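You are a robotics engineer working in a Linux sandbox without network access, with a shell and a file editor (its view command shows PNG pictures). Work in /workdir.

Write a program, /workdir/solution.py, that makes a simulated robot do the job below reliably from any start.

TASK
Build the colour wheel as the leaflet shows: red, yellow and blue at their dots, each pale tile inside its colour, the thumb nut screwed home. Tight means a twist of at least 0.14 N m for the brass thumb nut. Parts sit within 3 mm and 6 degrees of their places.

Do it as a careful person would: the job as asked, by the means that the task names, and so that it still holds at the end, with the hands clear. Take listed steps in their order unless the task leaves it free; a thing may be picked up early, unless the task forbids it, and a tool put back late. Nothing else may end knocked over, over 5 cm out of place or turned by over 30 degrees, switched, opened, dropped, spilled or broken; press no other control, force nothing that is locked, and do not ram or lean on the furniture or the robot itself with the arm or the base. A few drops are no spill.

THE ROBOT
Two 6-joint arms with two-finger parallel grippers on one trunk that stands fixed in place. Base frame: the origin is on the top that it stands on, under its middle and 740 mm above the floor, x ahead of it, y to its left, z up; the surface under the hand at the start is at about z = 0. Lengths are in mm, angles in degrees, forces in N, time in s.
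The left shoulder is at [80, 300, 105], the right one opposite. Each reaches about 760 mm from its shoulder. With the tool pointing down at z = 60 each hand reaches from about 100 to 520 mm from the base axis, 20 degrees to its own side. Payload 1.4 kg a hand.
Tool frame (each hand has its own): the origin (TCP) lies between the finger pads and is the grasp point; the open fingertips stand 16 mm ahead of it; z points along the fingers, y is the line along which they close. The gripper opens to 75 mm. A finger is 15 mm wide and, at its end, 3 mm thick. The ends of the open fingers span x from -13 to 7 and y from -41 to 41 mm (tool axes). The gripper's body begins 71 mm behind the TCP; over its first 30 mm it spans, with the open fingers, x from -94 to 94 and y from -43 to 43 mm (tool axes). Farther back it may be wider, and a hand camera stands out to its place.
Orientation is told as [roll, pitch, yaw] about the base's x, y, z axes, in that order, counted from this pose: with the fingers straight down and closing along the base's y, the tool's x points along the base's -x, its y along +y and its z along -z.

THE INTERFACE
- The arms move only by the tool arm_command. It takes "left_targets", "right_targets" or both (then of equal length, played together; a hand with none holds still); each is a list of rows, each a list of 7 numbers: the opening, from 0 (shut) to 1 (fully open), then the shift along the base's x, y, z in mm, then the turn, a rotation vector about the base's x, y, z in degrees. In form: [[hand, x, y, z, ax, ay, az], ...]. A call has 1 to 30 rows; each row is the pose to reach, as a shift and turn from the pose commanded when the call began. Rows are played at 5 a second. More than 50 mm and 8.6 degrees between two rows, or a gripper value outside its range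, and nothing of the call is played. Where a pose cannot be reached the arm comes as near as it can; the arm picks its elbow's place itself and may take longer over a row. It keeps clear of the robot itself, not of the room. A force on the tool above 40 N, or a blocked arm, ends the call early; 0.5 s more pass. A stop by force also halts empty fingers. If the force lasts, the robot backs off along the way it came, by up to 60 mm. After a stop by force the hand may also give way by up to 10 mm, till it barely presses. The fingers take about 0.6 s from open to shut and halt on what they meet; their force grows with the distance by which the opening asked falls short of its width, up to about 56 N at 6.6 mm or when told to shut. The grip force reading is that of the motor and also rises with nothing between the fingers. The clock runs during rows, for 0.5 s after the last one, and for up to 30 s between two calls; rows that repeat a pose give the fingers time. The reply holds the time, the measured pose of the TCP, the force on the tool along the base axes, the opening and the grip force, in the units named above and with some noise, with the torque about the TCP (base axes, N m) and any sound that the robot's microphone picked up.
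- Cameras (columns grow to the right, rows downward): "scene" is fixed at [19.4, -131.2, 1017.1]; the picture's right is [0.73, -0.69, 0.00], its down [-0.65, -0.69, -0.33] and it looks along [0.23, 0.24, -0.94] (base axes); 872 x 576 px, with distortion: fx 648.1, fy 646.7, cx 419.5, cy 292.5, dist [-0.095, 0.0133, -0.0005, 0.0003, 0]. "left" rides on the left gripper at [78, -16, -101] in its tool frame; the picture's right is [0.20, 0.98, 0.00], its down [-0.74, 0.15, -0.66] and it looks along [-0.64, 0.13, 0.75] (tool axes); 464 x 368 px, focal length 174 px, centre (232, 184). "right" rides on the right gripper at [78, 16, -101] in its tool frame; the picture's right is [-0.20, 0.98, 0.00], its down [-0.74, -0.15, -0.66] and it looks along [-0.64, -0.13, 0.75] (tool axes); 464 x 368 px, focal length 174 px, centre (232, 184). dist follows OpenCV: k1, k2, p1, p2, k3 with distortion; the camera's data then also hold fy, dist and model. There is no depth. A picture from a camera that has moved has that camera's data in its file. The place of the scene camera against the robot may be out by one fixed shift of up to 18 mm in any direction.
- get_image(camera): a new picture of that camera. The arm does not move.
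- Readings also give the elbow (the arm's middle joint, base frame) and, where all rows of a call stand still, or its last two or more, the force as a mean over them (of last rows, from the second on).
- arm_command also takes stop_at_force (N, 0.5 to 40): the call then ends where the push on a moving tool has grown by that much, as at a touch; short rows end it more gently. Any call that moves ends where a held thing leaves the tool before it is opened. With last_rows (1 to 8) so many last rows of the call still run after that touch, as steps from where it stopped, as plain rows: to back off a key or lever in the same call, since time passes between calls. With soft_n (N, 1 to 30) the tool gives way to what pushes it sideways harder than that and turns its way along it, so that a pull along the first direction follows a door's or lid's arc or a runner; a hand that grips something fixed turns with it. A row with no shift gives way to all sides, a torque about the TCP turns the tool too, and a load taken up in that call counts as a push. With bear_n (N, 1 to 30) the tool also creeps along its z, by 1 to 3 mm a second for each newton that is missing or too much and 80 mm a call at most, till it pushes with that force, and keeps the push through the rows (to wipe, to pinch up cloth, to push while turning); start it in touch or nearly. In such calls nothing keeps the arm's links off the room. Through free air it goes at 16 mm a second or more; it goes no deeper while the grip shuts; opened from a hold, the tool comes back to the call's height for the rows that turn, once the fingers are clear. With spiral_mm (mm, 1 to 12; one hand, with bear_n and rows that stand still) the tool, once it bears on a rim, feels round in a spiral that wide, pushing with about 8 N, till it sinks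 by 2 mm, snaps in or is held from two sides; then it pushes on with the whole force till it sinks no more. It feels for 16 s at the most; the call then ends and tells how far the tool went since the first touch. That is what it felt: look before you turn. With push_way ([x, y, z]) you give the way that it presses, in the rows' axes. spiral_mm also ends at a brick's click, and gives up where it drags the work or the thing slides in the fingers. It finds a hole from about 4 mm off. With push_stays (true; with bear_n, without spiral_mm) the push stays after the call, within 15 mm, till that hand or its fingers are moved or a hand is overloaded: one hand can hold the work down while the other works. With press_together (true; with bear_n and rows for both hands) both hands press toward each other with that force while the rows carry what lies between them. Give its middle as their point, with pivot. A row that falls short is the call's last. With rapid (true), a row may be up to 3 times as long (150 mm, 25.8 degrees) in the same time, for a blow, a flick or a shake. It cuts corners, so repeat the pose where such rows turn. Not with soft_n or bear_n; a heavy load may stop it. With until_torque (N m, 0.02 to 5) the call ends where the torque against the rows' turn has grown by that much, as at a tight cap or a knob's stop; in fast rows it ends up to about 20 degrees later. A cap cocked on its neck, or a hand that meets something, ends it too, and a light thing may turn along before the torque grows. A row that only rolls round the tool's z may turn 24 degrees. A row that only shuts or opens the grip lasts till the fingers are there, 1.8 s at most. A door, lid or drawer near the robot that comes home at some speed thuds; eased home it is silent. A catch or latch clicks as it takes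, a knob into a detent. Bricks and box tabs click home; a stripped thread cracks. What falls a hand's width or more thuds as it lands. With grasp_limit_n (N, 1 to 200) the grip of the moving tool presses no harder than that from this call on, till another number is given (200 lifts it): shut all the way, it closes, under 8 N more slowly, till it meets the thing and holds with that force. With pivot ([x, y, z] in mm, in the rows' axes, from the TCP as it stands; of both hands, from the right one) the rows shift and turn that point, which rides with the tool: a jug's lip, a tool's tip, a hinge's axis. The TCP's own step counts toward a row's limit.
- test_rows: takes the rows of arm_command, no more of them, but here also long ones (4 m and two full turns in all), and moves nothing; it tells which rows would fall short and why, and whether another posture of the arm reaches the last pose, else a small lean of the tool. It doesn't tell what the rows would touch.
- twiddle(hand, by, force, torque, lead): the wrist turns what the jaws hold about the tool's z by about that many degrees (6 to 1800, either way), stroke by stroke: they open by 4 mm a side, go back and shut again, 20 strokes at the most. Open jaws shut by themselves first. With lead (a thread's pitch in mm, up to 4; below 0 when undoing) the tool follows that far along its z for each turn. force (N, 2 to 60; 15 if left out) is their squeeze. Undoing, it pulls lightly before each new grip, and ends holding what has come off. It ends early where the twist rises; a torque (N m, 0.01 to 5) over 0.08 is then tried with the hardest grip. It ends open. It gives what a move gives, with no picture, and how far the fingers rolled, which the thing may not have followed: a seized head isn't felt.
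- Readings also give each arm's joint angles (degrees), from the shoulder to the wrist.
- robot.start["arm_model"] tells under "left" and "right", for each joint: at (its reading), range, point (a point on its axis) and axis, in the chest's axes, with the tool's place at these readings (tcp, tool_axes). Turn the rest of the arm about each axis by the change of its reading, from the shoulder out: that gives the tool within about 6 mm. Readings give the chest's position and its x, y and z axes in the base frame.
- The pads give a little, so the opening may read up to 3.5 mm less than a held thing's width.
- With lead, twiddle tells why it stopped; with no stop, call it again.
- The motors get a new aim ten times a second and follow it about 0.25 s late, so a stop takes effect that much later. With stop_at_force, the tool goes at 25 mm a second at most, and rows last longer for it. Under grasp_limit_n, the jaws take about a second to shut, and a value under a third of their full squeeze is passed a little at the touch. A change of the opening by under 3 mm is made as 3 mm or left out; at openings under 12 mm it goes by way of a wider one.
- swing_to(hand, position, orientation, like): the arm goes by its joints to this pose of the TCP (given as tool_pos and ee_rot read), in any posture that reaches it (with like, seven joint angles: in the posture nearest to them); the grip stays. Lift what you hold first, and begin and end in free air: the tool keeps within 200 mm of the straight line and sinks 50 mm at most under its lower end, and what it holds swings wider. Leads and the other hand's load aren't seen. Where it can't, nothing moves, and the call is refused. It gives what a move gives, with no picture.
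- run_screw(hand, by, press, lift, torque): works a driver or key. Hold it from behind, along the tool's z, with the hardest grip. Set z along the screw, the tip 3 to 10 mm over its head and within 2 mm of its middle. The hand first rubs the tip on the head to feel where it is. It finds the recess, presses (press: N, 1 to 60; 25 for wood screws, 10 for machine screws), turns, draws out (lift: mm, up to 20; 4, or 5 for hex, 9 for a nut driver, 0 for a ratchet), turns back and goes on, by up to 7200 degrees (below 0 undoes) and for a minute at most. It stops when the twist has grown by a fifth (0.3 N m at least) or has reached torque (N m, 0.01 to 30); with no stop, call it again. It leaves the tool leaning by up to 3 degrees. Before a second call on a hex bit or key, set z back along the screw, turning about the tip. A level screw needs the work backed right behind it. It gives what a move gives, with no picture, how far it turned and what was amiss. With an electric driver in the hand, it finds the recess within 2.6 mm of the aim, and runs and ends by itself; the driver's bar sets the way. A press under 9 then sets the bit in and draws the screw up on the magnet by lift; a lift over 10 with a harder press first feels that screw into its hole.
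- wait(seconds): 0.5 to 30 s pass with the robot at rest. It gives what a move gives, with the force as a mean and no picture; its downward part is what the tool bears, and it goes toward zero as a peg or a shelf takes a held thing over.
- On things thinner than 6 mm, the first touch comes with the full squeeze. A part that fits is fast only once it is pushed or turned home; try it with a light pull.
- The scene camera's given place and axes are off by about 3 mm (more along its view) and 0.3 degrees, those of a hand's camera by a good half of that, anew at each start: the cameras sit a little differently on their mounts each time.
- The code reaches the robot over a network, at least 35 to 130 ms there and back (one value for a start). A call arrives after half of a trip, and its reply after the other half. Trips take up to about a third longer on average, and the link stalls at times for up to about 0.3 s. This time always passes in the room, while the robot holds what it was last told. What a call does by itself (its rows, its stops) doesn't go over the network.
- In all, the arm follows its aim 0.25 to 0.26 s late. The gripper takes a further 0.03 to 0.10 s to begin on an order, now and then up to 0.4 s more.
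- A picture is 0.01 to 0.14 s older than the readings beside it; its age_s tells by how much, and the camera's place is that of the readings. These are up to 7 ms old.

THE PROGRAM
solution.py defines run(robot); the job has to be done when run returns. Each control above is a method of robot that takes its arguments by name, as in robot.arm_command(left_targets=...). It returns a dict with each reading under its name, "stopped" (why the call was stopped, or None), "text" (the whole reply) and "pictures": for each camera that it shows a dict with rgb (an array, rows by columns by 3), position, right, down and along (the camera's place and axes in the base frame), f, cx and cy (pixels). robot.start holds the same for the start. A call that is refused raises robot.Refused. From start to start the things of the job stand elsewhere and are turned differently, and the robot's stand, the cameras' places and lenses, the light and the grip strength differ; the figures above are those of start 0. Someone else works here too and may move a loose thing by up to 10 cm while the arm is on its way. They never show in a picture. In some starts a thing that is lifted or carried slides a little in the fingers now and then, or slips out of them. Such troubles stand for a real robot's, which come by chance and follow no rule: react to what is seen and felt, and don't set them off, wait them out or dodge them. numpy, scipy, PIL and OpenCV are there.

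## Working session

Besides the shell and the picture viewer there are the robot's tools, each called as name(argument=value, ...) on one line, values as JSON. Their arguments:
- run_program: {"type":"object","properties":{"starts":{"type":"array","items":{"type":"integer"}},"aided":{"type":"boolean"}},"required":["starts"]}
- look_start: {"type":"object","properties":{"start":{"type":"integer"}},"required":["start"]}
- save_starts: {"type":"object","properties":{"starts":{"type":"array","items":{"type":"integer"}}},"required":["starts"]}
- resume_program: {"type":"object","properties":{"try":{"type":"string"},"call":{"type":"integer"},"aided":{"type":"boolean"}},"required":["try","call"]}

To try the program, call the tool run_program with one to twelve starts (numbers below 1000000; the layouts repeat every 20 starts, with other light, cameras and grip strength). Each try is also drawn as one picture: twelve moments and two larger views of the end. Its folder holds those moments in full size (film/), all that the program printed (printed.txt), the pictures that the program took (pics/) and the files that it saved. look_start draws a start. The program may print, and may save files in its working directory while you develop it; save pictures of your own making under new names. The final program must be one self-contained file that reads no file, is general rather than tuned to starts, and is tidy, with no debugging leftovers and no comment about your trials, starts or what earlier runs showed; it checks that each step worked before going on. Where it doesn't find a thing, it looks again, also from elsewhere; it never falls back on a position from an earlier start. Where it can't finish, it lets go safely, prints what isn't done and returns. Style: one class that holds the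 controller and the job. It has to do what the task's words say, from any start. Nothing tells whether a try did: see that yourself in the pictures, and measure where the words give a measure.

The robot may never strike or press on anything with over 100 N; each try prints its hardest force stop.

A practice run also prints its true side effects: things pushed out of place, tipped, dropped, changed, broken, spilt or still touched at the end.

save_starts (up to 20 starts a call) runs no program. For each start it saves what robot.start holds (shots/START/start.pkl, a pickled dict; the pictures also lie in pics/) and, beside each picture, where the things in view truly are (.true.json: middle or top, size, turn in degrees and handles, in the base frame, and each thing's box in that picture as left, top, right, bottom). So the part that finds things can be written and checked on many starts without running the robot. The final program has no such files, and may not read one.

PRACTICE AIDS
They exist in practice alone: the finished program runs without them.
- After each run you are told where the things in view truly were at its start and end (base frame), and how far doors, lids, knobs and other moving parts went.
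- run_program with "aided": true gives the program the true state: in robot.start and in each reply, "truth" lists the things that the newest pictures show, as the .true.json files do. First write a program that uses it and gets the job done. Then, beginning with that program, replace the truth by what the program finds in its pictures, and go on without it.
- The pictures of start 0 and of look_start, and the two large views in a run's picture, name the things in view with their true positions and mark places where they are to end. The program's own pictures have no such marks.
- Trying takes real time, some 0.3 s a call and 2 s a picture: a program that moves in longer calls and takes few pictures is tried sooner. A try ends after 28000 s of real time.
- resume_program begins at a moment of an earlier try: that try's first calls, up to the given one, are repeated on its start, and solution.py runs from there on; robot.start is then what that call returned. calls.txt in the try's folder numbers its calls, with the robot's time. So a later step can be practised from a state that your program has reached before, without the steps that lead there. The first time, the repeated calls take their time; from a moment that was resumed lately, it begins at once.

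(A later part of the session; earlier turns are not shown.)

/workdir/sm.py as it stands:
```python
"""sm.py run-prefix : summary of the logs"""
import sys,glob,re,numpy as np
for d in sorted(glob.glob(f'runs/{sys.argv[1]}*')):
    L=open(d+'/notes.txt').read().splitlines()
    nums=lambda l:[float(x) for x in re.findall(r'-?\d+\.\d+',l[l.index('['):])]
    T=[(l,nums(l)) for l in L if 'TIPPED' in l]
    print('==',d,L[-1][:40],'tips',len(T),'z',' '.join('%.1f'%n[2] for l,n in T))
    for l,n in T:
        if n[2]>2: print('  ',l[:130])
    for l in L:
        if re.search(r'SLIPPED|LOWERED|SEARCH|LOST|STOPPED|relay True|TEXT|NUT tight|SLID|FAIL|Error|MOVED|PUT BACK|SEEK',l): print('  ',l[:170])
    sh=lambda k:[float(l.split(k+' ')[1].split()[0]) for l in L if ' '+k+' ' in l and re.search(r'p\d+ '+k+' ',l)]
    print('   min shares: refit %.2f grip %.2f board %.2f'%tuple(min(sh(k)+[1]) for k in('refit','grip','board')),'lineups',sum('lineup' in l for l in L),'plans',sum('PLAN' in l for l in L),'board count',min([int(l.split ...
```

run_program(starts=[24,25,27,28,30,31,32,34,35,36,38,39], aided=true)

```text
start 24: the program ran to its end; ended at 1302 s after 567 calls; force stops 0; side effects: none; picture: runs/012_start24/film.png
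truly, at the start (base frame, mm): colour wheel board middle [349.0, 107.0, 34.0], turned -97.0 degrees; large red tile middle [350.0, -142.0, 18.0], turned -84.0 degrees; large orange tile middle [454.0, 431.0, 18.0], turned -102.0 degrees; large yellow tile middle [273.0, 431.0, 18.0], turned 80.0 degrees; large blue tile middle [360.0, 409.0, 18.0], turned 117.0 degrees; large purple tile middle [451.0, -147.0, 18.0], turned 94.0 degrees; small pale red tile middle [266.0, 311.0, 18.0], turned -60.0 degrees; small pale orange tile middle [317.0, -236.0, 18.0], turned 3.0 degrees; small pale yellow tile middle [387.0, -236.0, 18.0], turned -172.0 degrees; small pale green tile middle [399.0, 314.0, 18.0], turned -110.0 degrees; small pale blue tile middle [247.0, -233.0, 18.0], turned -22.0 degrees; small pale purple tile middle [334.0, 310.0, 18.0], turned 70.0 degrees; wooden spacer middle [468.0, 310.0, 16.0], turned -90.0 degrees; black pointer middle [300.0, -292.0, 11.0], turned -92.0 degrees; brass thumb nut middle [448.0, -277.0, 11.0], turned 88.0 degrees; tile tray middle [365.0, 380.0, 7.0], turned -90.0 degrees
truly, at the end (base frame, mm): colour wheel board middle [349.0, 107.0, 34.0], turned -97.0 degrees; large red tile middle [422.0, 98.0, 25.0], turned -96.0 degrees; large orange tile middle [378.0, 39.0, 25.0], turned -157.0 degrees; large yellow tile middle [304.0, 47.0, 25.0], turned 143.0 degrees; large green tile middle [274.0, 115.0, 25.0], turned 84.0 degrees; large blue tile middle [319.0, 176.0, 25.0], turned 23.0 degrees; large purple tile middle [393.0, 167.0, 25.0], turned -37.0 degrees; small pale red tile middle [386.0, 103.0, 25.0], turned -97.0 degrees; small pale orange tile middle [363.0, 73.0, 25.0], turned -157.0 degrees;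 small pale yellow tile middle [327.0, 77.0, 25.0], turned 144.0 degrees; small pale green tile middle [312.0, 111.0, 25.0], turned 84.0 degrees; small pale blue tile middle [334.0, 140.0, 25.0], turned 24.0 degrees; small pale purple tile middle [371.0, 137.0, 25.0], turned -37.0 degrees; wooden spacer middle [348.0, 107.0, 31.0], turned 55.0 degrees; black pointer middle [349.0, 106.0, 50.0], turned -156.0 degrees; brass thumb nut middle [349.0, 107.0, 65.0], turned 167.0 degrees
The colour wheel is built and its nut is tight.
time 1301.8 placed 15

start 25: the program ran to its end; ended at 1041 s after 445 calls; force stops 0; side effects: none; picture: runs/012_start25/film.png
truly, at the start (base frame, mm): colour wheel board middle [270.0, 17.0, 34.0], turned -91.0 degrees; large red tile middle [313.0, -234.0, 18.0], turned 78.0 degrees; large orange tile middle [404.0, 331.0, 18.0], turned -102.0 degrees; large yellow tile middle [223.0, 331.0, 18.0], turned 80.0 degrees; large green tile middle [194.0, -222.0, 18.0], turned -98.0 degrees; large blue tile middle [310.0, 327.0, 18.0], turned -76.0 degrees; large purple tile middle [392.0, -231.0, 18.0], turned 94.0 degrees; small pale red tile middle [216.0, 211.0, 18.0], turned -60.0 degrees; small pale orange tile middle [259.0, -320.0, 18.0], turned 3.0 degrees; small pale yellow tile middle [329.0, -320.0, 18.0], turned -172.0 degrees; small pale green tile middle [349.0, 214.0, 18.0], turned -110.0 degrees; small pale blue tile middle [189.0, -318.0, 18.0], turned -22.0 degrees; small pale purple tile middle [284.0, 210.0, 18.0], turned 70.0 degrees; wooden spacer middle [418.0, 210.0, 16.0], turned -90.0 degrees; black pointer middle [242.0, -376.0, 11.0], turned -92.0 degrees; brass thumb nut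 middle [390.0, -361.0, 11.0], turned 88.0 degrees
truly, at the end (base frame, mm): colour wheel board middle [270.0, 16.0, 34.0], turned -90.0 degrees; large red tile middle [344.0, 16.0, 25.0], turned -90.0 degrees; large orange tile middle [306.0, -48.0, 25.0], turned -150.0 degrees; large yellow tile middle [232.0, -49.0, 25.0], turned 150.0 degrees; large green tile middle [195.0, 16.0, 25.0], turned 90.0 degrees; large blue tile middle [233.0, 80.0, 25.0], turned 30.0 degrees; large purple tile middle [307.0, 80.0, 25.0], turned -30.0 degrees; small pale red tile middle [306.0, 16.0, 25.0], turned -90.0 degrees; small pale orange tile middle [287.0, -17.0, 25.0], turned -151.0 degrees; small pale yellow tile middle [251.0, -16.0, 25.0], turned 149.0 degrees; small pale green tile middle [232.0, 17.0, 25.0], turned 90.0 degrees; small pale blue tile middle [251.0, 48.0, 25.0], turned 29.0 degrees; small pale purple tile middle [288.0, 48.0, 25.0], turned -30.0 degrees; wooden spacer middle [270.0, 16.0, 31.0], turned -120.0 degrees; black pointer middle [269.0, 16.0, 50.0], turned 30.0 degrees; brass thumb nut middle [270.0, 16.0, 65.0], turned 147.0 degrees
The colour wheel is built and its nut is tight.
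time 1041.1 placed 15

start 27: the program ran to its end; ended at 1165 s after 528 calls; force stops 0; side effects: none; picture: runs/012_start27/film.png
truly, at the start (base frame, mm): colour wheel board middle [331.0, -102.0, 34.0], turned -97.0 degrees; large red tile middle [353.0, -332.0, 18.0], turned -84.0 degrees; large orange tile middle [446.0, 226.0, 18.0], turned -104.0 degrees; large yellow tile middle [266.0, 234.0, 18.0], turned 78.0 degrees; large green tile middle [255.0, -328.0, 18.0], turned -98.0 degrees; large blue tile middle [354.0, 214.0, 18.0], turned -129.0 degrees; large purple tile middle [454.0, -337.0, 18.0], turned 94.0 degrees; small pale orange tile middle [320.0, -426.0, 18.0], turned 3.0 degrees; small pale yellow tile middle [390.0, -426.0, 18.0], turned -172.0 degrees; small pale green tile middle [387.0, 112.0, 18.0], turned -112.0 degrees; small pale blue tile middle [250.0, -423.0, 18.0], turned -22.0 degrees; small pale purple tile middle [321.0, 110.0, 18.0], turned 68.0 degrees; wooden spacer middle [455.0, 105.0, 16.0], turned -92.0 degrees; black pointer middle [303.0, -482.0, 11.0], turned -92.0 degrees; brass thumb nut middle [450.0, -467.0, 11.0], turned 88.0 degrees; tile and pointer tray middle [351.0, -392.0, 7.0], turned -92.0 degrees
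truly, at the end (base frame, mm): colour wheel board middle [331.0, -101.0, 34.0], turned -98.0 degrees; large red tile middle [404.0, -112.0, 25.0], turned -98.0 degrees; large orange tile middle [358.0, -171.0, 25.0], turned -158.0 degrees; large yellow tile middle [285.0, -160.0, 25.0], turned 142.0 degrees; large green tile middle [257.0, -91.0, 25.0], turned 82.0 degrees; large blue tile middle [303.0, -32.0, 25.0], turned 21.0 degrees; large purple tile middle [376.0, -43.0, 25.0], turned -38.0 degrees; small pale red tile middle [367.0, -107.0, 25.0], turned -98.0 degrees; small pale orange tile middle [344.0, -136.0, 25.0], turned -159.0 degrees; small pale yellow tile middle [308.0, -131.0, 25.0], turned 142.0 degrees; small pale green tile middle [294.0, -96.0, 25.0], turned 81.0 degrees; small pale blue tile middle [317.0, -67.0, 25.0], turned 23.0 degrees; small pale purple tile middle [353.0, -72.0, 25.0], turned -37.0 degrees; wooden spacer middle [331.0, -101.0, 31.0], turned -125.0 degrees; black pointer middle [331.0, -102.0, 50.0], turned -159.0 degrees; brass thumb nut middle [331.0, -101.0, 65.0], turned 144.0 degrees
The colour wheel is built and its nut is tight.
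time 1164.8 placed 15

start 28: the program ran to its end; ended at 1075 s after 469 calls; force stops 0; side effects: none; picture: runs/012_start28/film.png
truly, at the start (base frame, mm): colour wheel board middle [323.0, 88.0, 34.0], turned -90.0 degrees; large red tile middle [365.0, -120.0, 18.0], turned -82.0 degrees; large orange tile middle [444.0, 401.0, 18.0], turned -105.0 degrees; large yellow tile middle [264.0, 412.0, 18.0], turned 77.0 degrees; large green tile middle [267.0, -120.0, 18.0], turned -96.0 degrees; large blue tile middle [350.0, 403.0, 18.0], turned -79.0 degrees; large purple tile middle [465.0, -122.0, 18.0], turned 96.0 degrees; small pale red tile middle [251.0, 292.0, 18.0], turned -63.0 degrees; small pale orange tile middle [335.0, -215.0, 18.0], turned 5.0 degrees; small pale yellow tile middle [405.0, -213.0, 18.0], turned -170.0 degrees; small pale green tile middle [383.0, 288.0, 18.0], turned -113.0 degrees; small pale blue tile middle [265.0, -215.0, 18.0], turned -20.0 degrees; small pale purple tile middle [318.0, 287.0, 18.0], turned 67.0 degrees; wooden spacer middle [452.0, 280.0, 16.0], turned -93.0 degrees; black pointer middle [320.0, -272.0, 11.0], turned -90.0 degrees; brass thumb nut middle [467.0, -252.0, 11.0], turned 90.0 degrees
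truly, at the end (base frame, mm): colour wheel board middle [323.0, 87.0, 34.0], turned -90.0 degrees; large red tile middle [398.0, 87.0, 25.0], turned -90.0 degrees; large orange tile middle [361.0, 23.0, 25.0], turned -150.0 degrees; large yellow tile middle [286.0, 22.0, 25.0], turned 150.0 degrees; large green tile middle [248.0, 87.0, 25.0], turned 90.0 degrees; large blue tile middle [286.0, 152.0, 25.0], turned 30.0 degrees; large purple tile middle [361.0, 152.0, 25.0], turned -30.0 degrees; small pale red tile middle [361.0, 88.0, 25.0], turned -90.0 degrees; small pale orange tile middle [342.0, 55.0, 25.0], turned -151.0 degrees; small pale yellow tile middle [305.0, 55.0, 25.0], turned 150.0 degrees; small pale green tile middle [286.0, 87.0, 25.0], turned 90.0 degrees; small pale blue tile middle [305.0, 119.0, 25.0], turned 30.0 degrees; small pale purple tile middle [342.0, 119.0, 25.0], turned -30.0 degrees; wooden spacer middle [323.0, 87.0, 31.0], turned -121.0 degrees; black pointer middle [323.0, 87.0, 50.0], turned -150.0 degrees; brass thumb nut middle [323.0, 87.0, 65.0], turned 121.0 degrees
The colour wheel is built and its nut is tight.
time 1075.1 placed 15

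start 30: the program ran to its end; ended at 1211 s after 523 calls; force stops 0; side effects: none; picture: runs/012_start30/film.png
truly, at the start (base frame, mm): colour wheel board middle [313.0, 4.0, 34.0], turned -86.0 degrees; large red tile middle [352.0, -242.0, 18.0], turned -87.0 degrees; large orange tile middle [454.0, 331.0, 18.0], turned -102.0 degrees; large yellow tile middle [273.0, 331.0, 18.0], turned 80.0 degrees; large green tile middle [254.0, -233.0, 18.0], turned -101.0 degrees; large blue tile middle [360.0, 327.0, 18.0], turned -76.0 degrees; large purple tile middle [452.0, -252.0, 18.0], turned 91.0 degrees; small pale red tile middle [266.0, 211.0, 18.0], turned -60.0 degrees; small pale orange tile middle [315.0, -334.0, 18.0], turned 0.0 degrees; small pale yellow tile middle [384.0, -338.0, 18.0], turned -175.0 degrees; small pale green tile middle [399.0, 214.0, 18.0], turned -110.0 degrees; small pale blue tile middle [245.0, -328.0, 18.0], turned -25.0 degrees; small pale purple tile middle [334.0, 210.0, 18.0], turned 70.0 degrees; wooden spacer middle [468.0, 210.0, 16.0], turned -90.0 degrees; black pointer middle [295.0, -390.0, 11.0], turned -95.0 degrees; brass thumb nut middle [443.0, -382.0, 11.0], turned 85.0 degrees
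truly, at the end (base frame, mm): colour wheel board middle [313.0, 5.0, 34.0], turned -87.0 degrees; large red tile middle [387.0, 9.0, 25.0], turned -86.0 degrees; large orange tile middle [354.0, -58.0, 25.0], turned -147.0 degrees; large yellow tile middle [280.0, -61.0, 25.0], turned 153.0 degrees; large green tile middle [239.0, 1.0, 25.0], turned 93.0 degrees; large blue tile middle [272.0, 67.0, 25.0], turned 33.0 degrees; large purple tile middle [346.0, 72.0, 25.0], turned -27.0 degrees; small pale red tile middle [350.0, 8.0, 25.0], turned -87.0 degrees; small pale orange tile middle [333.0, -26.0, 25.0], turned -146.0 degrees; small pale yellow tile middle [296.0, -28.0, 25.0], turned 154.0 degrees; small pale green tile middle [276.0, 3.0, 25.0], turned 93.0 degrees; small pale blue tile middle [292.0, 36.0, 25.0], turned 33.0 degrees; small pale purple tile middle [329.0, 38.0, 25.0], turned -28.0 degrees; wooden spacer middle [313.0, 5.0, 31.0], turned -147.0 degrees; black pointer middle [313.0, 5.0, 50.0], turned 33.0 degrees; brass thumb nut middle [313.0, 5.0, 65.0], turned -34.0 degrees
The colour wheel is built and its nut is tight.
time 1211.3 placed 15

start 31: the program ran to its end; ended at 1058 s after 475 calls; force stops 0; side effects: none; picture: runs/012_start31/film.png
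truly, at the start (base frame, mm): colour wheel board middle [351.0, -52.0, 34.0], turned -85.0 degrees; large red tile middle [347.0, -283.0, 18.0], turned -81.0 degrees; large orange tile middle [440.0, 274.0, 18.0], turned -101.0 degrees; large yellow tile middle [260.0, 270.0, 18.0], turned 81.0 degrees; large green tile middle [249.0, -283.0, 18.0], turned -95.0 degrees; large blue tile middle [346.0, 268.0, 18.0], turned -75.0 degrees; large purple tile middle [448.0, -282.0, 18.0], turned 97.0 degrees; small pale red tile middle [255.0, 150.0, 18.0], turned -59.0 degrees; small pale orange tile middle [319.0, -378.0, 18.0], turned 6.0 degrees; small pale yellow tile middle [389.0, -375.0, 18.0], turned -169.0 degrees; small pale green tile middle [388.0, 156.0, 18.0], turned -109.0 degrees; small pale blue tile middle [249.0, -379.0, 18.0], turned -19.0 degrees; small pale purple tile middle [323.0, 150.0, 18.0], turned 71.0 degrees; wooden spacer middle [457.0, 154.0, 16.0], turned -89.0 degrees; black pointer middle [305.0, -435.0, 11.0], turned -89.0 degrees; brass thumb nut middle [452.0, -413.0, 11.0], turned 91.0 degrees
truly, at the end (base frame, mm): colour wheel board middle [350.0, -50.0, 34.0], turned -85.0 degrees; large red tile middle [425.0, -43.0, 25.0], turned -85.0 degrees; large orange tile middle [393.0, -111.0, 25.0], turned -145.0 degrees; large yellow tile middle [318.0, -117.0, 25.0], turned 154.0 degrees; large green tile middle [276.0, -57.0, 25.0], turned 95.0 degrees; large blue tile middle [308.0, 11.0, 25.0], turned 34.0 degrees; large purple tile middle [383.0, 17.0, 25.0], turned -25.0 degrees; small pale red tile middle [387.0, -47.0, 25.0], turned -85.0 degrees; small pale orange tile middle [372.0, -81.0, 25.0], turned -145.0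 degrees; small pale yellow tile middle [335.0, -83.0, 25.0], turned 155.0 degrees; small pale green tile middle [313.0, -53.0, 25.0], turned 95.0 degrees; small pale blue tile middle [330.0, -20.0, 25.0], turned 35.0 degrees; small pale purple tile middle [366.0, -17.0, 25.0], turned -26.0 degrees; wooden spacer middle [350.0, -50.0, 31.0], turned 35.0 degrees; black pointer middle [350.0, -51.0, 50.0], turned -145.0 degrees; brass thumb nut middle [350.0, -50.0, 65.0], turned 155.0 degrees
The colour wheel is built and its nut is tight.
time 1057.9 placed 15

start 32: the program ran to its end; ended at 1288 s after 585 calls; force stops 0; side effects: none; picture: runs/012_start32/film.png
truly, at the start (base frame, mm): colour wheel board middle [362.0, 59.0, 34.0], turned -84.0 degrees; large red tile middle [375.0, -194.0, 18.0], turned -5.0 degrees; large orange tile middle [447.0, 378.0, 18.0], turned -102.0 degrees; large yellow tile middle [267.0, 379.0, 18.0], turned 80.0 degrees; large green tile middle [265.0, -160.0, 18.0], turned -96.0 degrees; large blue tile middle [357.0, 387.0, 18.0], turned -118.0 degrees; large purple tile middle [464.0, -163.0, 18.0], turned 96.0 degrees; small pale red tile middle [260.0, 259.0, 18.0], turned -60.0 degrees; small pale orange tile middle [333.0, -256.0, 18.0], turned 5.0 degrees; small pale yellow tile middle [403.0, -254.0, 18.0], turned -170.0 degrees; small pale green tile middle [393.0, 262.0, 18.0], turned -110.0 degrees; small pale blue tile middle [263.0, -255.0, 18.0], turned -20.0 degrees; small pale purple tile middle [328.0, 257.0, 18.0], turned 70.0 degrees; wooden spacer middle [462.0, 257.0, 16.0], turned -90.0 degrees; black pointer middle [318.0, -313.0, 11.0], turned -90.0 degrees; brass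 thumb nut middle [465.0, -293.0, 11.0], turned 90.0 degrees
truly, at the end (base frame, mm): colour wheel board middle [363.0, 60.0, 34.0], turned -84.0 degrees; large red tile middle [437.0, 67.0, 25.0], turned -85.0 degrees; large orange tile middle [407.0, -1.0, 25.0], turned -144.0 degrees; large yellow tile middle [333.0, -9.0, 25.0], turned 156.0 degrees; large green tile middle [289.0, 53.0, 25.0], turned 95.0 degrees; large blue tile middle [320.0, 121.0, 25.0], turned 35.0 degrees; large purple tile middle [395.0, 128.0, 25.0], turned -24.0 degrees; small pale red tile middle [400.0, 64.0, 25.0], turned -85.0 degrees; small pale orange tile middle [384.0, 30.0, 25.0], turned -144.0 degrees; small pale yellow tile middle [348.0, 27.0, 25.0], turned 155.0 degrees; small pale green tile middle [326.0, 57.0, 25.0], turned 95.0 degrees; small pale blue tile middle [342.0, 90.0, 25.0], turned 36.0 degrees; small pale purple tile middle [379.0, 93.0, 25.0], turned -24.0 degrees; wooden spacer middle [363.0, 60.0, 31.0], turned -114.0 degrees; black pointer middle [363.0, 60.0, 50.0], turned 36.0 degrees; brass thumb nut middle [363.0, 60.0, 65.0], turned 6.0 degrees
The colour wheel is built and its nut is tight.
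time 1287.7 placed 15

start 34: the program ran to its end; ended at 1076 s after 492 calls; force stops 0; side effects: none; picture: runs/012_start34/film.png
truly, at the start (base frame, mm): colour wheel board middle [294.0, -2.0, 34.0], turned -83.0 degrees; large red tile middle [297.0, -224.0, 18.0], turned -83.0 degrees; large orange tile middle [404.0, 331.0, 18.0], turned -102.0 degrees; large yellow tile middle [223.0, 331.0, 18.0], turned 80.0 degrees; large green tile middle [199.0, -222.0, 18.0], turned -97.0 degrees; large blue tile middle [310.0, 327.0, 18.0], turned -76.0 degrees; large purple tile middle [398.0, -227.0, 18.0], turned 95.0 degrees; small pale red tile middle [216.0, 211.0, 18.0], turned -60.0 degrees; small pale orange tile middle [266.0, -318.0, 18.0], turned 4.0 degrees; small pale yellow tile middle [336.0, -317.0, 18.0], turned -171.0 degrees; small pale green tile middle [349.0, 214.0, 18.0], turned -110.0 degrees; small pale blue tile middle [196.0, -317.0, 18.0], turned -21.0 degrees; small pale purple tile middle [284.0, 210.0, 18.0], turned 70.0 degrees; wooden spacer middle [418.0, 210.0, 16.0], turned -90.0 degrees; black pointer middle [250.0, -375.0, 11.0], turned -91.0 degrees; brass thumb nut middle [397.0, -357.0, 11.0], turned 89.0 degrees
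truly, at the end (base frame, mm): colour wheel board middle [294.0, -4.0, 34.0], turned -83.0 degrees; large red tile middle [368.0, 5.0, 25.0], turned -83.0 degrees; large orange tile middle [339.0, -63.0, 25.0], turned -143.0 degrees; large yellow tile middle [265.0, -72.0, 25.0], turned 157.0 degrees; large green tile middle [220.0, -13.0, 25.0], turned 97.0 degrees; large blue tile middle [250.0, 56.0, 25.0], turned 37.0 degrees; large purple tile middle [324.0, 65.0, 25.0], turned -23.0 degrees; small pale red tile middle [331.0, 2.0, 25.0], turned -83.0 degrees; small pale orange tile middle [316.0, -33.0, 25.0], turned -143.0 degrees; small pale yellow tile middle [280.0, -38.0, 25.0], turned 157.0 degrees; small pale green tile middle [257.0, -8.0, 25.0], turned 97.0 degrees; small pale blue tile middle [272.0, 26.0, 25.0], turned 37.0 degrees; small pale purple tile middle [309.0, 31.0, 25.0], turned -24.0 degrees; wooden spacer middle [294.0, -3.0, 31.0], turned 66.0 degrees; black pointer middle [294.0, -4.0, 50.0], turned -144.0 degrees; brass thumb nut middle [294.0, -4.0, 65.0], turned 127.0 degrees
The colour wheel is built and its nut is tight.
time 1076.2 placed 15

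start 35: the program ran to its end; ended at 1002 s after 450 calls; force stops 0; side effects: none; picture: runs/012_start35/film.png
truly, at the start (base frame, mm): colour wheel board middle [374.0, 45.0, 34.0], turned 179.0 degrees; large red tile middle [349.0, -184.0, 18.0], turned -79.0 degrees; large orange tile middle [425.0, 371.0, 18.0], turned -101.0 degrees; large yellow tile middle [245.0, 370.0, 18.0], turned 81.0 degrees; large green tile middle [251.0, -189.0, 18.0], turned -93.0 degrees; large blue tile middle [331.0, 367.0, 18.0], turned -75.0 degrees; large purple tile middle [449.0, -179.0, 18.0], turned 99.0 degrees; small pale red tile middle [239.0, 250.0, 18.0], turned -59.0 degrees; small pale orange tile middle [325.0, -280.0, 18.0], turned 8.0 degrees; small pale yellow tile middle [394.0, -274.0, 18.0], turned -167.0 degrees; small pale green tile middle [372.0, 254.0, 18.0], turned -109.0 degrees; small pale blue tile middle [254.0, -284.0, 18.0], turned -17.0 degrees; small pale purple tile middle [307.0, 249.0, 18.0], turned 71.0 degrees; wooden spacer middle [441.0, 251.0, 16.0], turned -89.0 degrees; black pointer middle [313.0, -338.0, 11.0], turned -87.0 degrees; brass thumb nut middle [459.0, -309.0, 11.0], turned 93.0 degrees
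truly, at the end (base frame, mm): colour wheel board middle [375.0, 44.0, 34.0], turned 180.0 degrees; large red tile middle [374.0, -30.0, 25.0], turned -180.0 degrees; large orange tile middle [310.0, 7.0, 25.0], turned 120.0 degrees; large yellow tile middle [310.0, 81.0, 25.0], turned 60.0 degrees; large green tile middle [374.0, 118.0, 25.0], turned 0.0 degrees; large blue tile middle [439.0, 82.0, 25.0], turned -60.0 degrees; large purple tile middle [438.0, 6.0, 25.0], turned -120.0 degrees; small pale red tile middle [374.0, 7.0, 25.0], turned 180.0 degrees; small pale orange tile middle [342.0, 25.0, 25.0], turned 120.0 degrees; small pale yellow tile middle [343.0, 62.0, 25.0], turned 60.0 degrees; small pale green tile middle [374.0, 81.0, 25.0], turned 0.0 degrees; small pale blue tile middle [407.0, 62.0, 25.0], turned -60.0 degrees; small pale purple tile middle [407.0, 26.0, 25.0], turned -120.0 degrees; wooden spacer middle [375.0, 44.0, 31.0], turned -120.0 degrees; black pointer middle [375.0, 43.0, 50.0], turned -60.0 degrees; brass thumb nut middle [375.0, 44.0, 65.0], turned -56.0 degrees
The colour wheel is built and its nut is tight.
time 1002.3 placed 15

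start 36: the program ran to its end; ended at 991 s after 450 calls; force stops 0; side effects: none; picture: runs/012_start36/film.png
truly, at the start (base frame, mm): colour wheel board middle [298.0, 50.0, 34.0], turned -176.0 degrees; large red tile middle [353.0, -179.0, 18.0], turned -117.0 degrees; large orange tile middle [435.0, 385.0, 18.0], turned -104.0 degrees; large yellow tile middle [255.0, 390.0, 18.0], turned 78.0 degrees; large green tile middle [244.0, -173.0, 18.0], turned -98.0 degrees; large blue tile middle [341.0, 384.0, 18.0], turned -78.0 degrees; large purple tile middle [443.0, -182.0, 18.0], turned 94.0 degrees; small pale red tile middle [245.0, 271.0, 18.0], turned -62.0 degrees; small pale orange tile middle [309.0, -271.0, 18.0], turned 3.0 degrees; small pale yellow tile middle [379.0, -271.0, 18.0], turned -172.0 degrees; small pale green tile middle [378.0, 270.0, 18.0], turned -112.0 degrees; small pale blue tile middle [239.0, -269.0, 18.0], turned -22.0 degrees; small pale purple tile middle [313.0, 267.0, 18.0], turned 68.0 degrees; wooden spacer middle [447.0, 264.0, 16.0], turned -92.0 degrees; black pointer middle [292.0, -327.0, 11.0], turned -92.0 degrees; brass thumb nut middle [440.0, -312.0, 11.0], turned 88.0 degrees
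truly, at the end (base frame, mm): colour wheel board middle [299.0, 49.0, 34.0], turned -176.0 degrees; large red tile middle [304.0, -25.0, 25.0], turned -176.0 degrees; large orange tile middle [237.0, 8.0, 25.0], turned 124.0 degrees; large yellow tile middle [232.0, 82.0, 25.0], turned 63.0 degrees; large green tile middle [293.0, 123.0, 25.0], turned 4.0 degrees; large blue tile middle [360.0, 91.0, 25.0], turned -56.0 degrees; large purple tile middle [366.0, 16.0, 25.0], turned -116.0 degrees; small pale red tile middle [302.0, 12.0, 25.0], turned -176.0 degrees; small pale orange tile middle [267.0, 28.0, 25.0], turned 124.0 degrees; small pale yellow tile middle [265.0, 65.0, 25.0], turned 64.0 degrees; small pale green tile middle [296.0, 86.0, 25.0], turned 4.0 degrees; small pale blue tile middle [329.0, 69.0, 25.0], turned -57.0 degrees; small pale purple tile middle [332.0, 33.0, 25.0], turned -117.0 degrees; wooden spacer middle [299.0, 49.0, 31.0], turned 65.0 degrees; black pointer middle [299.0, 48.0, 50.0], turned -56.0 degrees; brass thumb nut middle [299.0, 49.0, 65.0], turned -22.0 degrees
The colour wheel is built and its nut is tight.
time 990.7 placed 15

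start 38: the program ran to its end; ended at 1063 s after 496 calls; force stops 0; side effects: none; picture: runs/012_start38/film.png
truly, at the start (base frame, mm): colour wheel board middle [309.0, 3.0, 34.0], turned 87.0 degrees; large red tile middle [345.0, -245.0, 18.0], turned -76.0 degrees; large orange tile middle [426.0, 326.0, 18.0], turned -101.0 degrees; large yellow tile middle [246.0, 323.0, 18.0], turned 81.0 degrees; large green tile middle [247.0, -253.0, 18.0], turned -90.0 degrees; large blue tile middle [332.0, 321.0, 18.0], turned -75.0 degrees; large purple tile middle [445.0, -236.0, 18.0], turned 102.0 degrees; small pale red tile middle [241.0, 203.0, 18.0], turned -59.0 degrees; small pale orange tile middle [325.0, -342.0, 18.0], turned 11.0 degrees; small pale yellow tile middle [394.0, -333.0, 18.0], turned -164.0 degrees; small pale green tile middle [374.0, 209.0, 18.0], turned -109.0 degrees; small pale blue tile middle [255.0, -348.0, 18.0], turned -14.0 degrees; small pale purple tile middle [309.0, 203.0, 18.0], turned 71.0 degrees; wooden spacer middle [443.0, 206.0, 16.0], turned -89.0 degrees; black pointer middle [315.0, -400.0, 11.0], turned -84.0 degrees; brass thumb nut middle [460.0, -366.0, 11.0], turned 96.0 degrees
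truly, at the end (base frame, mm): colour wheel board middle [310.0, 3.0, 34.0], turned 87.0 degrees; large red tile middle [235.0, 6.0, 25.0], turned 87.0 degrees; large orange tile middle [275.0, 70.0, 25.0], turned 27.0 degrees; large yellow tile middle [350.0, 67.0, 25.0], turned -33.0 degrees; large green tile middle [384.0, 0.0, 25.0], turned -93.0 degrees; large blue tile middle [344.0, -62.0, 25.0], turned -153.0 degrees; large purple tile middle [269.0, -59.0, 25.0], turned 147.0 degrees; small pale red tile middle [273.0, 5.0, 25.0], turned 87.0 degrees; small pale orange tile middle [293.0, 36.0, 25.0], turned 27.0 degrees; small pale yellow tile middle [330.0, 35.0, 25.0], turned -34.0 degrees; small pale green tile middle [347.0, 2.0, 25.0], turned -93.0 degrees; small pale blue tile middle [327.0, -29.0, 25.0], turned -153.0 degrees; small pale purple tile middle [290.0, -28.0, 25.0], turned 147.0 degrees; wooden spacer middle [310.0, 4.0, 31.0], turned 58.0 degrees; black pointer middle [310.0, 3.0, 50.0], turned 27.0 degrees; brass thumb nut middle [310.0, 3.0, 65.0], turned 157.0 degrees
The colour wheel is built and its nut is tight.
time 1063.2 placed 15

start 39: the program ran to its end; ended at 1070 s after 495 calls; force stops 0; side effects: none; picture: runs/012_start39/film.png
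truly, at the start (base frame, mm): colour wheel board middle [305.0, 2.0, 34.0], turned -82.0 degrees; large red tile middle [365.0, -220.0, 18.0], turned -82.0 degrees; large orange tile middle [439.0, 328.0, 18.0], turned -103.0 degrees; large yellow tile middle [258.0, 332.0, 18.0], turned 79.0 degrees; large green tile middle [267.0, -220.0, 18.0], turned -96.0 degrees; large blue tile middle [345.0, 326.0, 18.0], turned -77.0 degrees; large purple tile middle [465.0, -222.0, 18.0], turned 96.0 degrees; small pale red tile middle [249.0, 212.0, 18.0], turned -61.0 degrees; small pale orange tile middle [335.0, -315.0, 18.0], turned 5.0 degrees; small pale yellow tile middle [405.0, -313.0, 18.0], turned -170.0 degrees; small pale green tile middle [382.0, 212.0, 18.0], turned -111.0 degrees; small pale blue tile middle [265.0, -315.0, 18.0], turned -20.0 degrees; small pale purple tile middle [316.0, 209.0, 18.0], turned 69.0 degrees; wooden spacer middle [450.0, 207.0, 16.0], turned -91.0 degrees; black pointer middle [320.0, -372.0, 11.0], turned -90.0 degrees; brass thumb nut middle [467.0, -352.0, 11.0], turned 90.0 degrees
truly, at the end (base frame, mm): colour wheel board middle [305.0, 1.0, 34.0], turned -82.0 degrees; large red tile middle [379.0, 11.0, 25.0], turned -82.0 degrees; large orange tile middle [351.0, -57.0, 25.0], turned -142.0 degrees; large yellow tile middle [278.0, -68.0, 25.0], turned 158.0 degrees; large green tile middle [231.0, -10.0, 25.0], turned 98.0 degrees; large blue tile middle [259.0, 60.0, 25.0], turned 38.0 degrees; large purple tile middle [333.0, 70.0, 25.0], turned -22.0 degrees; small pale red tile middle [342.0, 7.0, 25.0], turned -82.0 degrees; small pale orange tile middle [328.0, -28.0, 25.0], turned -142.0 degrees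; small pale yellow tile middle [291.0, -33.0, 25.0], turned 158.0 degrees; small pale green tile middle [268.0, -4.0, 25.0], turned 99.0 degrees; small pale blue tile middle [282.0, 30.0, 25.0], turned 38.0 degrees; small pale purple tile middle [319.0, 36.0, 25.0], turned -22.0 degrees; wooden spacer middle [305.0, 1.0, 31.0], turned -143.0 degrees; black pointer middle [305.0, 1.0, 50.0], turned -142.0 degrees; brass thumb nut middle [305.0, 1.0, 65.0], turned -53.0 degrees
The colour wheel is built and its nut is tight.
time 1070.2 placed 15
```

```bash
cd /workdir; python3 sm.py 012 | grep -v -E "SLIPPED|LOWERED" | cut -c1-175; grep -h -E "SLIPPED" runs/012*/notes.txt | awk '{print $5,$6,$7,$8,$9,$10}' | sort | awk '{printf "%s | ", $0} END {print ""}' | cut -c1-2500
```

```text
== runs/012_start24 1301.8 c567 p163 END real 1796.10 tips 15 z -0.6 -0.4 -0.8 -1.2 -0.0 -0.2 7.6 7.8 7.2 -0.4 -0.6 -0.4 -0.8 -0.5 -0.8
    471.1 c205 p74 TIPPED pale blue tile [0.98 0.19 7.63 -0.21 0.05 0.07]
    482.1 c209 p75 TIPPED pale blue tile [0.13 0.18 7.79 -0.12 -0.08 0.08]
    493.2 c213 p76 TIPPED pale blue tile [0.07 -1.14 7.16 -0.32 -0.20 -0.14]
    113.4 c49 p20 SEARCH thumb nut
    242.6 c106 p41 PLAN large purple tile right cost 3.76 yaw 105.00 lean 0.00 relay True
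    315.3 c125 p45 MOVED large purple tile
    432.4 c183 p66 TEXT time_s: 432.4 | left_tool_pos: [328.4, 462.1, 118.9] | left_ee_rot: [2.6, -4.5, 20.6] | left_force: [1.5, 0.6, 0.3] | left_ft_torque: [-0.02, -0.01, 
    433.4 c185 p67 TEXT time_s: 433.4 | left_tool_pos: [328.4, 462.1, 118.9] | left_ee_rot: [2.6, -4.5, 20.6] | left_force: [1.6, 1.2, 0.6] | left_ft_torque: [-0.01, 0.02, 0
    434.6 c186 p67 LOST pale blue tile 0.00 [249.74 -230.85 23.83]
    437.1 c188 p67 SEARCH pale blue tile
    450.5 c195 p70 TEXT time_s: 450.5 | left_tool_pos: [328.2, 462.4, 119.2] | left_ee_rot: [2.6, -4.6, 20.7] | left_force: [2.5, 0.9, 1.6] | left_ft_torque: [-0.01, -0.01, 
    494.5 c214 p76 PUT BACK pale blue tile
    535.0 c234 p82 PLAN pale yellow tile right cost 3.70 yaw 0.00 lean 0.00 relay True
    717.3 c317 p110 PLAN pale orange tile right cost 3.69 yaw -75.00 lean 0.00 relay True
    860.1 c378 p128 PLAN pointer right cost 3.73 yaw 180.00 lean 0.00 relay True
    934.1 c411 p137 PLAN thumb nut right cost 3.75 yaw -90.00 lean 0.00 relay True
    999.8 c432 p141 MOVED thumb nut
   1286.5 c559 p160 NUT tight True [0.12 0.07 0.07 0.11 0.17 0.19 0.22 0.22] 0.06
   min shares: refit 0.47 grip 0.45 board 0.89 lineups 41 plans 24 board count 115
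== runs/012_start25 1041.1 c445 p132 END real 1467.20 tips 12 z 0.1 0.9 -1.0 -0.1 0.3 -0.1 -0.2 -0.4 -0.9 -0.1 0.6 -0.5
   1026.3 c437 p129 NUT tight True [0.15 0.15 0.19 0.16 0.23 0.13 0.17 0.32] 0.09
   min shares: refit 0.68 grip 0.57 board 0.89 lineups 36 plans 15 board count 122
== runs/012_start27 1164.8 c528 p140 END real 1720.13 tips 12 z -0.2 -0.1 -0.2 0.4 -0.3 -1.0 -0.1 -0.8 -0.8 -1.0 -0.3 -1.1
    112.1 c48 p20 PLAN large blue tile left cost 3.78 yaw -75.00 lean 0.00 relay True
    169.5 c67 p24 MOVED large blue tile
    373.4 c158 p56 PLAN large orange tile left cost 3.87 yaw 105.00 lean 0.00 relay True
    593.6 c252 p87 MOVED pale purple tile
    720.3 c306 p106 MOVED spacer
   1127.1 c505 p136 NUT tight False [0.02 0.00 -0.01 0.00 -0.01 0.01 0.00 0.04] 0.06
   1151.3 c520 p137 NUT tight True [0.04 -0.05 0.12 0.13 0.12 0.23 0.20 0.23] 0.06
   min shares: refit 0.41 grip 0.59 board 0.80 lineups 34 plans 20 board count 96
== runs/012_start28 1075.1 c469 p143 END real 1586.24 tips 13 z -0.3 0.3 4.9 -1.0 -0.8 -0.5 0.0 -0.8 -0.6 -0.7 -0.3 0.5 -1.1
    244.9 c107 p43 TIPPED large red tile [-1.19 -1.84 4.86 -0.24 0.18 -0.18]
    259.3 c114 p45 PLAN large purple tile right cost 3.79 yaw -60.00 lean 0.00 relay True
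   1058.9 c461 p140 NUT tight True [0.03 0.09 0.12 0.16 0.17 0.15 0.21 0.30] 0.08
   min shares: refit 0.84 grip 0.78 board 0.91 lineups 39 plans 16 board count 126
== runs/012_start30 1211.3 c523 p164 END real 1775.49 tips 12 z -0.2 -0.1 -0.3 -0.5 -0.2 -0.2 -0.2 -0.9 -0.3 -0.7 -0.5 -1.1
    107.6 c47 p20 SEARCH pale orange tile
    635.3 c272 p100 MOVED pale orange tile
    635.3 c272 p100 SEARCH pale orange tile
    826.0 c350 p128 MOVED pointer
   1197.3 c515 p161 NUT tight True [0.10 0.14 0.11 0.19 0.22 0.06 0.12 0.27] 0.09
   min shares: refit 0.20 grip 0.65 board 0.61 lineups 42 plans 17 board count 126
== runs/012_start31 1057.9 c475 p142 END real 1508.72 tips 17 z -0.9 0.3 0.3 -0.3 -0.3 6.2 6.4 6.7 6.3 7.1 0.3 -0.8 0.1 -0.2 -0.9 0.2 0.1
    348.0 c158 p60 TIPPED large orange tile [-4.56 0.60 6.16 0.07 0.51 -0.03]
    359.1 c162 p61 TIPPED large orange tile [-4.10 0.36 6.37 0.13 0.16 -0.24]
    370.2 c166 p62 TIPPED large orange tile [-3.18 0.68 6.71 0.15 0.11 -0.10]
    409.9 c184 p67 TIPPED large orange tile [-4.05 0.80 6.30 0.22 0.61 -0.05]
    421.0 c188 p68 TIPPED large orange tile [-4.42 1.83 7.11 0.27 0.58 0.16]
    371.6 c167 p62 PUT BACK large orange tile
   1043.7 c467 p139 NUT tight True [0.16 0.14 0.19 0.13 0.08 0.18 0.15 0.30] 0.09
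   min shares: refit 0.80 grip 0.71 board 0.78 lineups 43 plans 16 board count 126
== runs/012_start32 1287.7 c585 p160 END real 1852.17 tips 12 z 0.3 0.2 -0.3 -0.3 -0.1 0.8 0.2 -0.6 0.1 -0.6 -0.1 -0.7
    109.2 c47 p20 SEARCH pale yellow tile
    328.5 c131 p50 PLAN large purple tile right cost 3.81 yaw -75.00 lean 0.00 relay True
    792.0 c343 p124 PLAN pointer right cost 4.12 yaw 0.00 lean 0.00 relay True
    837.7 c361 p128 MOVED pointer
    875.2 c379 p134 PLAN thumb nut right cost 3.88 yaw -90.00 lean 0.00 relay True
    934.2 c398 p138 MOVED thumb nut
   1246.7 c559 p156 NUT tight False [0.00 0.00 -0.04 -0.01 0.01 0.04 0.02 0.00] 0.06
   1274.0 c577 p157 NUT tight True [0.05 0.07 0.11 0.18 0.18 0.24 0.23 0.44] 0.06
   min shares: refit 0.26 grip 0.64 board 0.86 lineups 41 plans 20 board count 117
== runs/012_start34 1076.2 c492 p129 END real 1613.05 tips 12 z -0.3 -0.0 -0.2 -0.5 0.1 0.3 0.2 -1.0 -1.0 -0.8 -0.5 -0.5
   1029.9 c464 p125 NUT tight False [0.01 0.03 0.02 -0.04 0.01 0.00 0.04 0.04] 0.06
   1060.8 c484 p126 NUT tight True [0.08 0.09 0.15 0.15 0.18 0.25 0.19 0.31] 0.07
   min shares: refit 0.67 grip 0.79 board 0.92 lineups 32 plans 15 board count 125
== runs/012_start35 1002.3 c450 p139 END real 1506.02 tips 12 z -0.6 -0.7 -0.7 -1.4 -0.0 1.0 -0.4 0.9 0.1 -0.3 -0.7 -0.1
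    988.3 c442 p136 NUT tight True [0.11 0.18 0.19 0.09 0.10 0.15 0.23 0.30] 0.07
   min shares: refit 0.73 grip 0.71 board 0.86 lineups 42 plans 15 board count 131
== runs/012_start36  990.7 c450 p137 END real 1413.53 tips 12 z -0.1 -0.1 -1.2 -0.9 -0.3 0.2 -0.2 0.5 -0.5 -0.6 -0.2 -0.2
    220.1 c101 p39 MOVED large purple tile
    973.9 c441 p134 NUT tight True [-0.10 0.05 0.08 0.09 0.19 0.16 0.21 0.20] 0.07
   min shares: refit 0.15 grip 0.67 board 0.91 lineups 40 plans 16 board count 116
== runs/012_start38 1063.2 c496 p132 END real 1627.47 tips 12 z 0.5 -0.3 -0.2 -0.4 -0.8 0.4 -0.8 -0.1 0.3 0.4 -1.0 -0.1
   1023.6 c472 p128 NUT tight False [-0.02 -0.03 -0.02 -0.03 -0.02 0.00 0.00 0.06] 0.06
   1049.0 c488 p129 NUT tight True [-0.01 0.11 0.04 0.14 0.12 0.19 0.20 0.22] 0.06
   min shares: refit 0.76 grip 0.70 board 0.90 lineups 36 plans 15 board count 127
== runs/012_start39 1070.2 c495 p130 END real 1641.01 tips 12 z -0.1 -0.2 -0.1 0.0 -0.2 0.4 0.1 -0.9 -0.4 -0.4 0.3 -0.2
    455.5 c196 p71 MOVED pale red tile
    455.5 c196 p71 SEARCH pale red tile
   1031.3 c471 p126 NUT tight False [0.01 0.02 -0.04 0.01 -0.03 0.02 0.05 0.04] 0.07
   1056.1 c487 p127 NUT tight True [-0.06 0.12 0.10 0.10 0.16 0.19 0.20 0.22] 0.07
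   min shares: refit 0.20 grip 0.69 board 0.91 lineups 32 plans 16 board count 126
pointer 26.00 [-0.65 0.23 15.82 0.37 | pointer 26.00 [-0.78 -0.85 16.86 -0.18 | pointer 26.00 [-1.33 -0.07 22.79 0.46 | pointer 26.00 [-1.41 0.03 16.60 -0.02 | pointer 26.00 [-1.65 0.58 22.47 0.77 | pointer 26.00 [0.15 0.15 16.04 -0.04 | pointer 26.00 [0.20 -0.51 14.77 0.04 | pointer 26.00 [0.31 -1.31 16.17 -0.17 | pointer 26.00 [0.43 -0.63 15.57 -0.31 | pointer 26.00 [0.47 1.14 16.53 0.16 | pointer 26.00 [0.83 -0.08 16.13 0.07 | pointer 26.00 [0.91 1.08 15.44 0.19 | pointer 26.00 [1.02 0.42 15.16 0.01 | pointer 26.00 [1.26 -0.63 16.75 -0.25 | spacer 50.00 [-0.02 -0.38 40.16 0.11 | spacer 50.00 [-0.06 -0.80 40.48 0.02 | spacer 50.00 [-0.23 -0.63 40.78 -0.03 | spacer 50.00 [-0.26 -0.46 39.56 -0.01 | spacer 50.00 [-0.28 0.69 42.38 0.06 | spacer 50.00 [-0.63 -0.48 40.04 -0.13 | spacer 50.00 [-0.74 0.10 40.24 -0.03 | spacer 50.00 [-1.05 -0.19 41.39 -0.06 | spacer 50.00 [-2.57 -0.51 47.45 0.14 | spacer 50.00 [-2.64 -0.61 47.38 0.08 | spacer 50.00 [0.11 0.02 40.70 -0.16 | spacer 50.00 [0.19 -0.78 40.34 -0.19 | spacer 50.00 [0.43 0.72 45.36 -0.10 | spacer 50.00 [0.60 0.46 40.93 -0.00 | thumb nut 12.00 [-0.14 -0.12 6.96 | thumb nut 12.00 [-0.22 0.80 6.71 | thumb nut 12.00 [-0.40 0.65 6.73 | thumb nut 12.00 [-1.28 0.89 7.25 | thumb nut 12.00 [0.06 0.11 7.09 | thumb nut 12.00 [0.09 -0.66 6.38 | thumb nut 12.00 [0.11 -0.11 7.32 | thumb nut 12.00 [0.11 -0.15 7.50 | thumb nut 12.00 [0.14 0.39 7.25 | thumb nut 12.00 [0.23 -0.09 7.05 | thumb nut 12.00 [0.48 0.30 7.21 | thumb nut 12.00 [0.87 0.63 7.03 | 
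```

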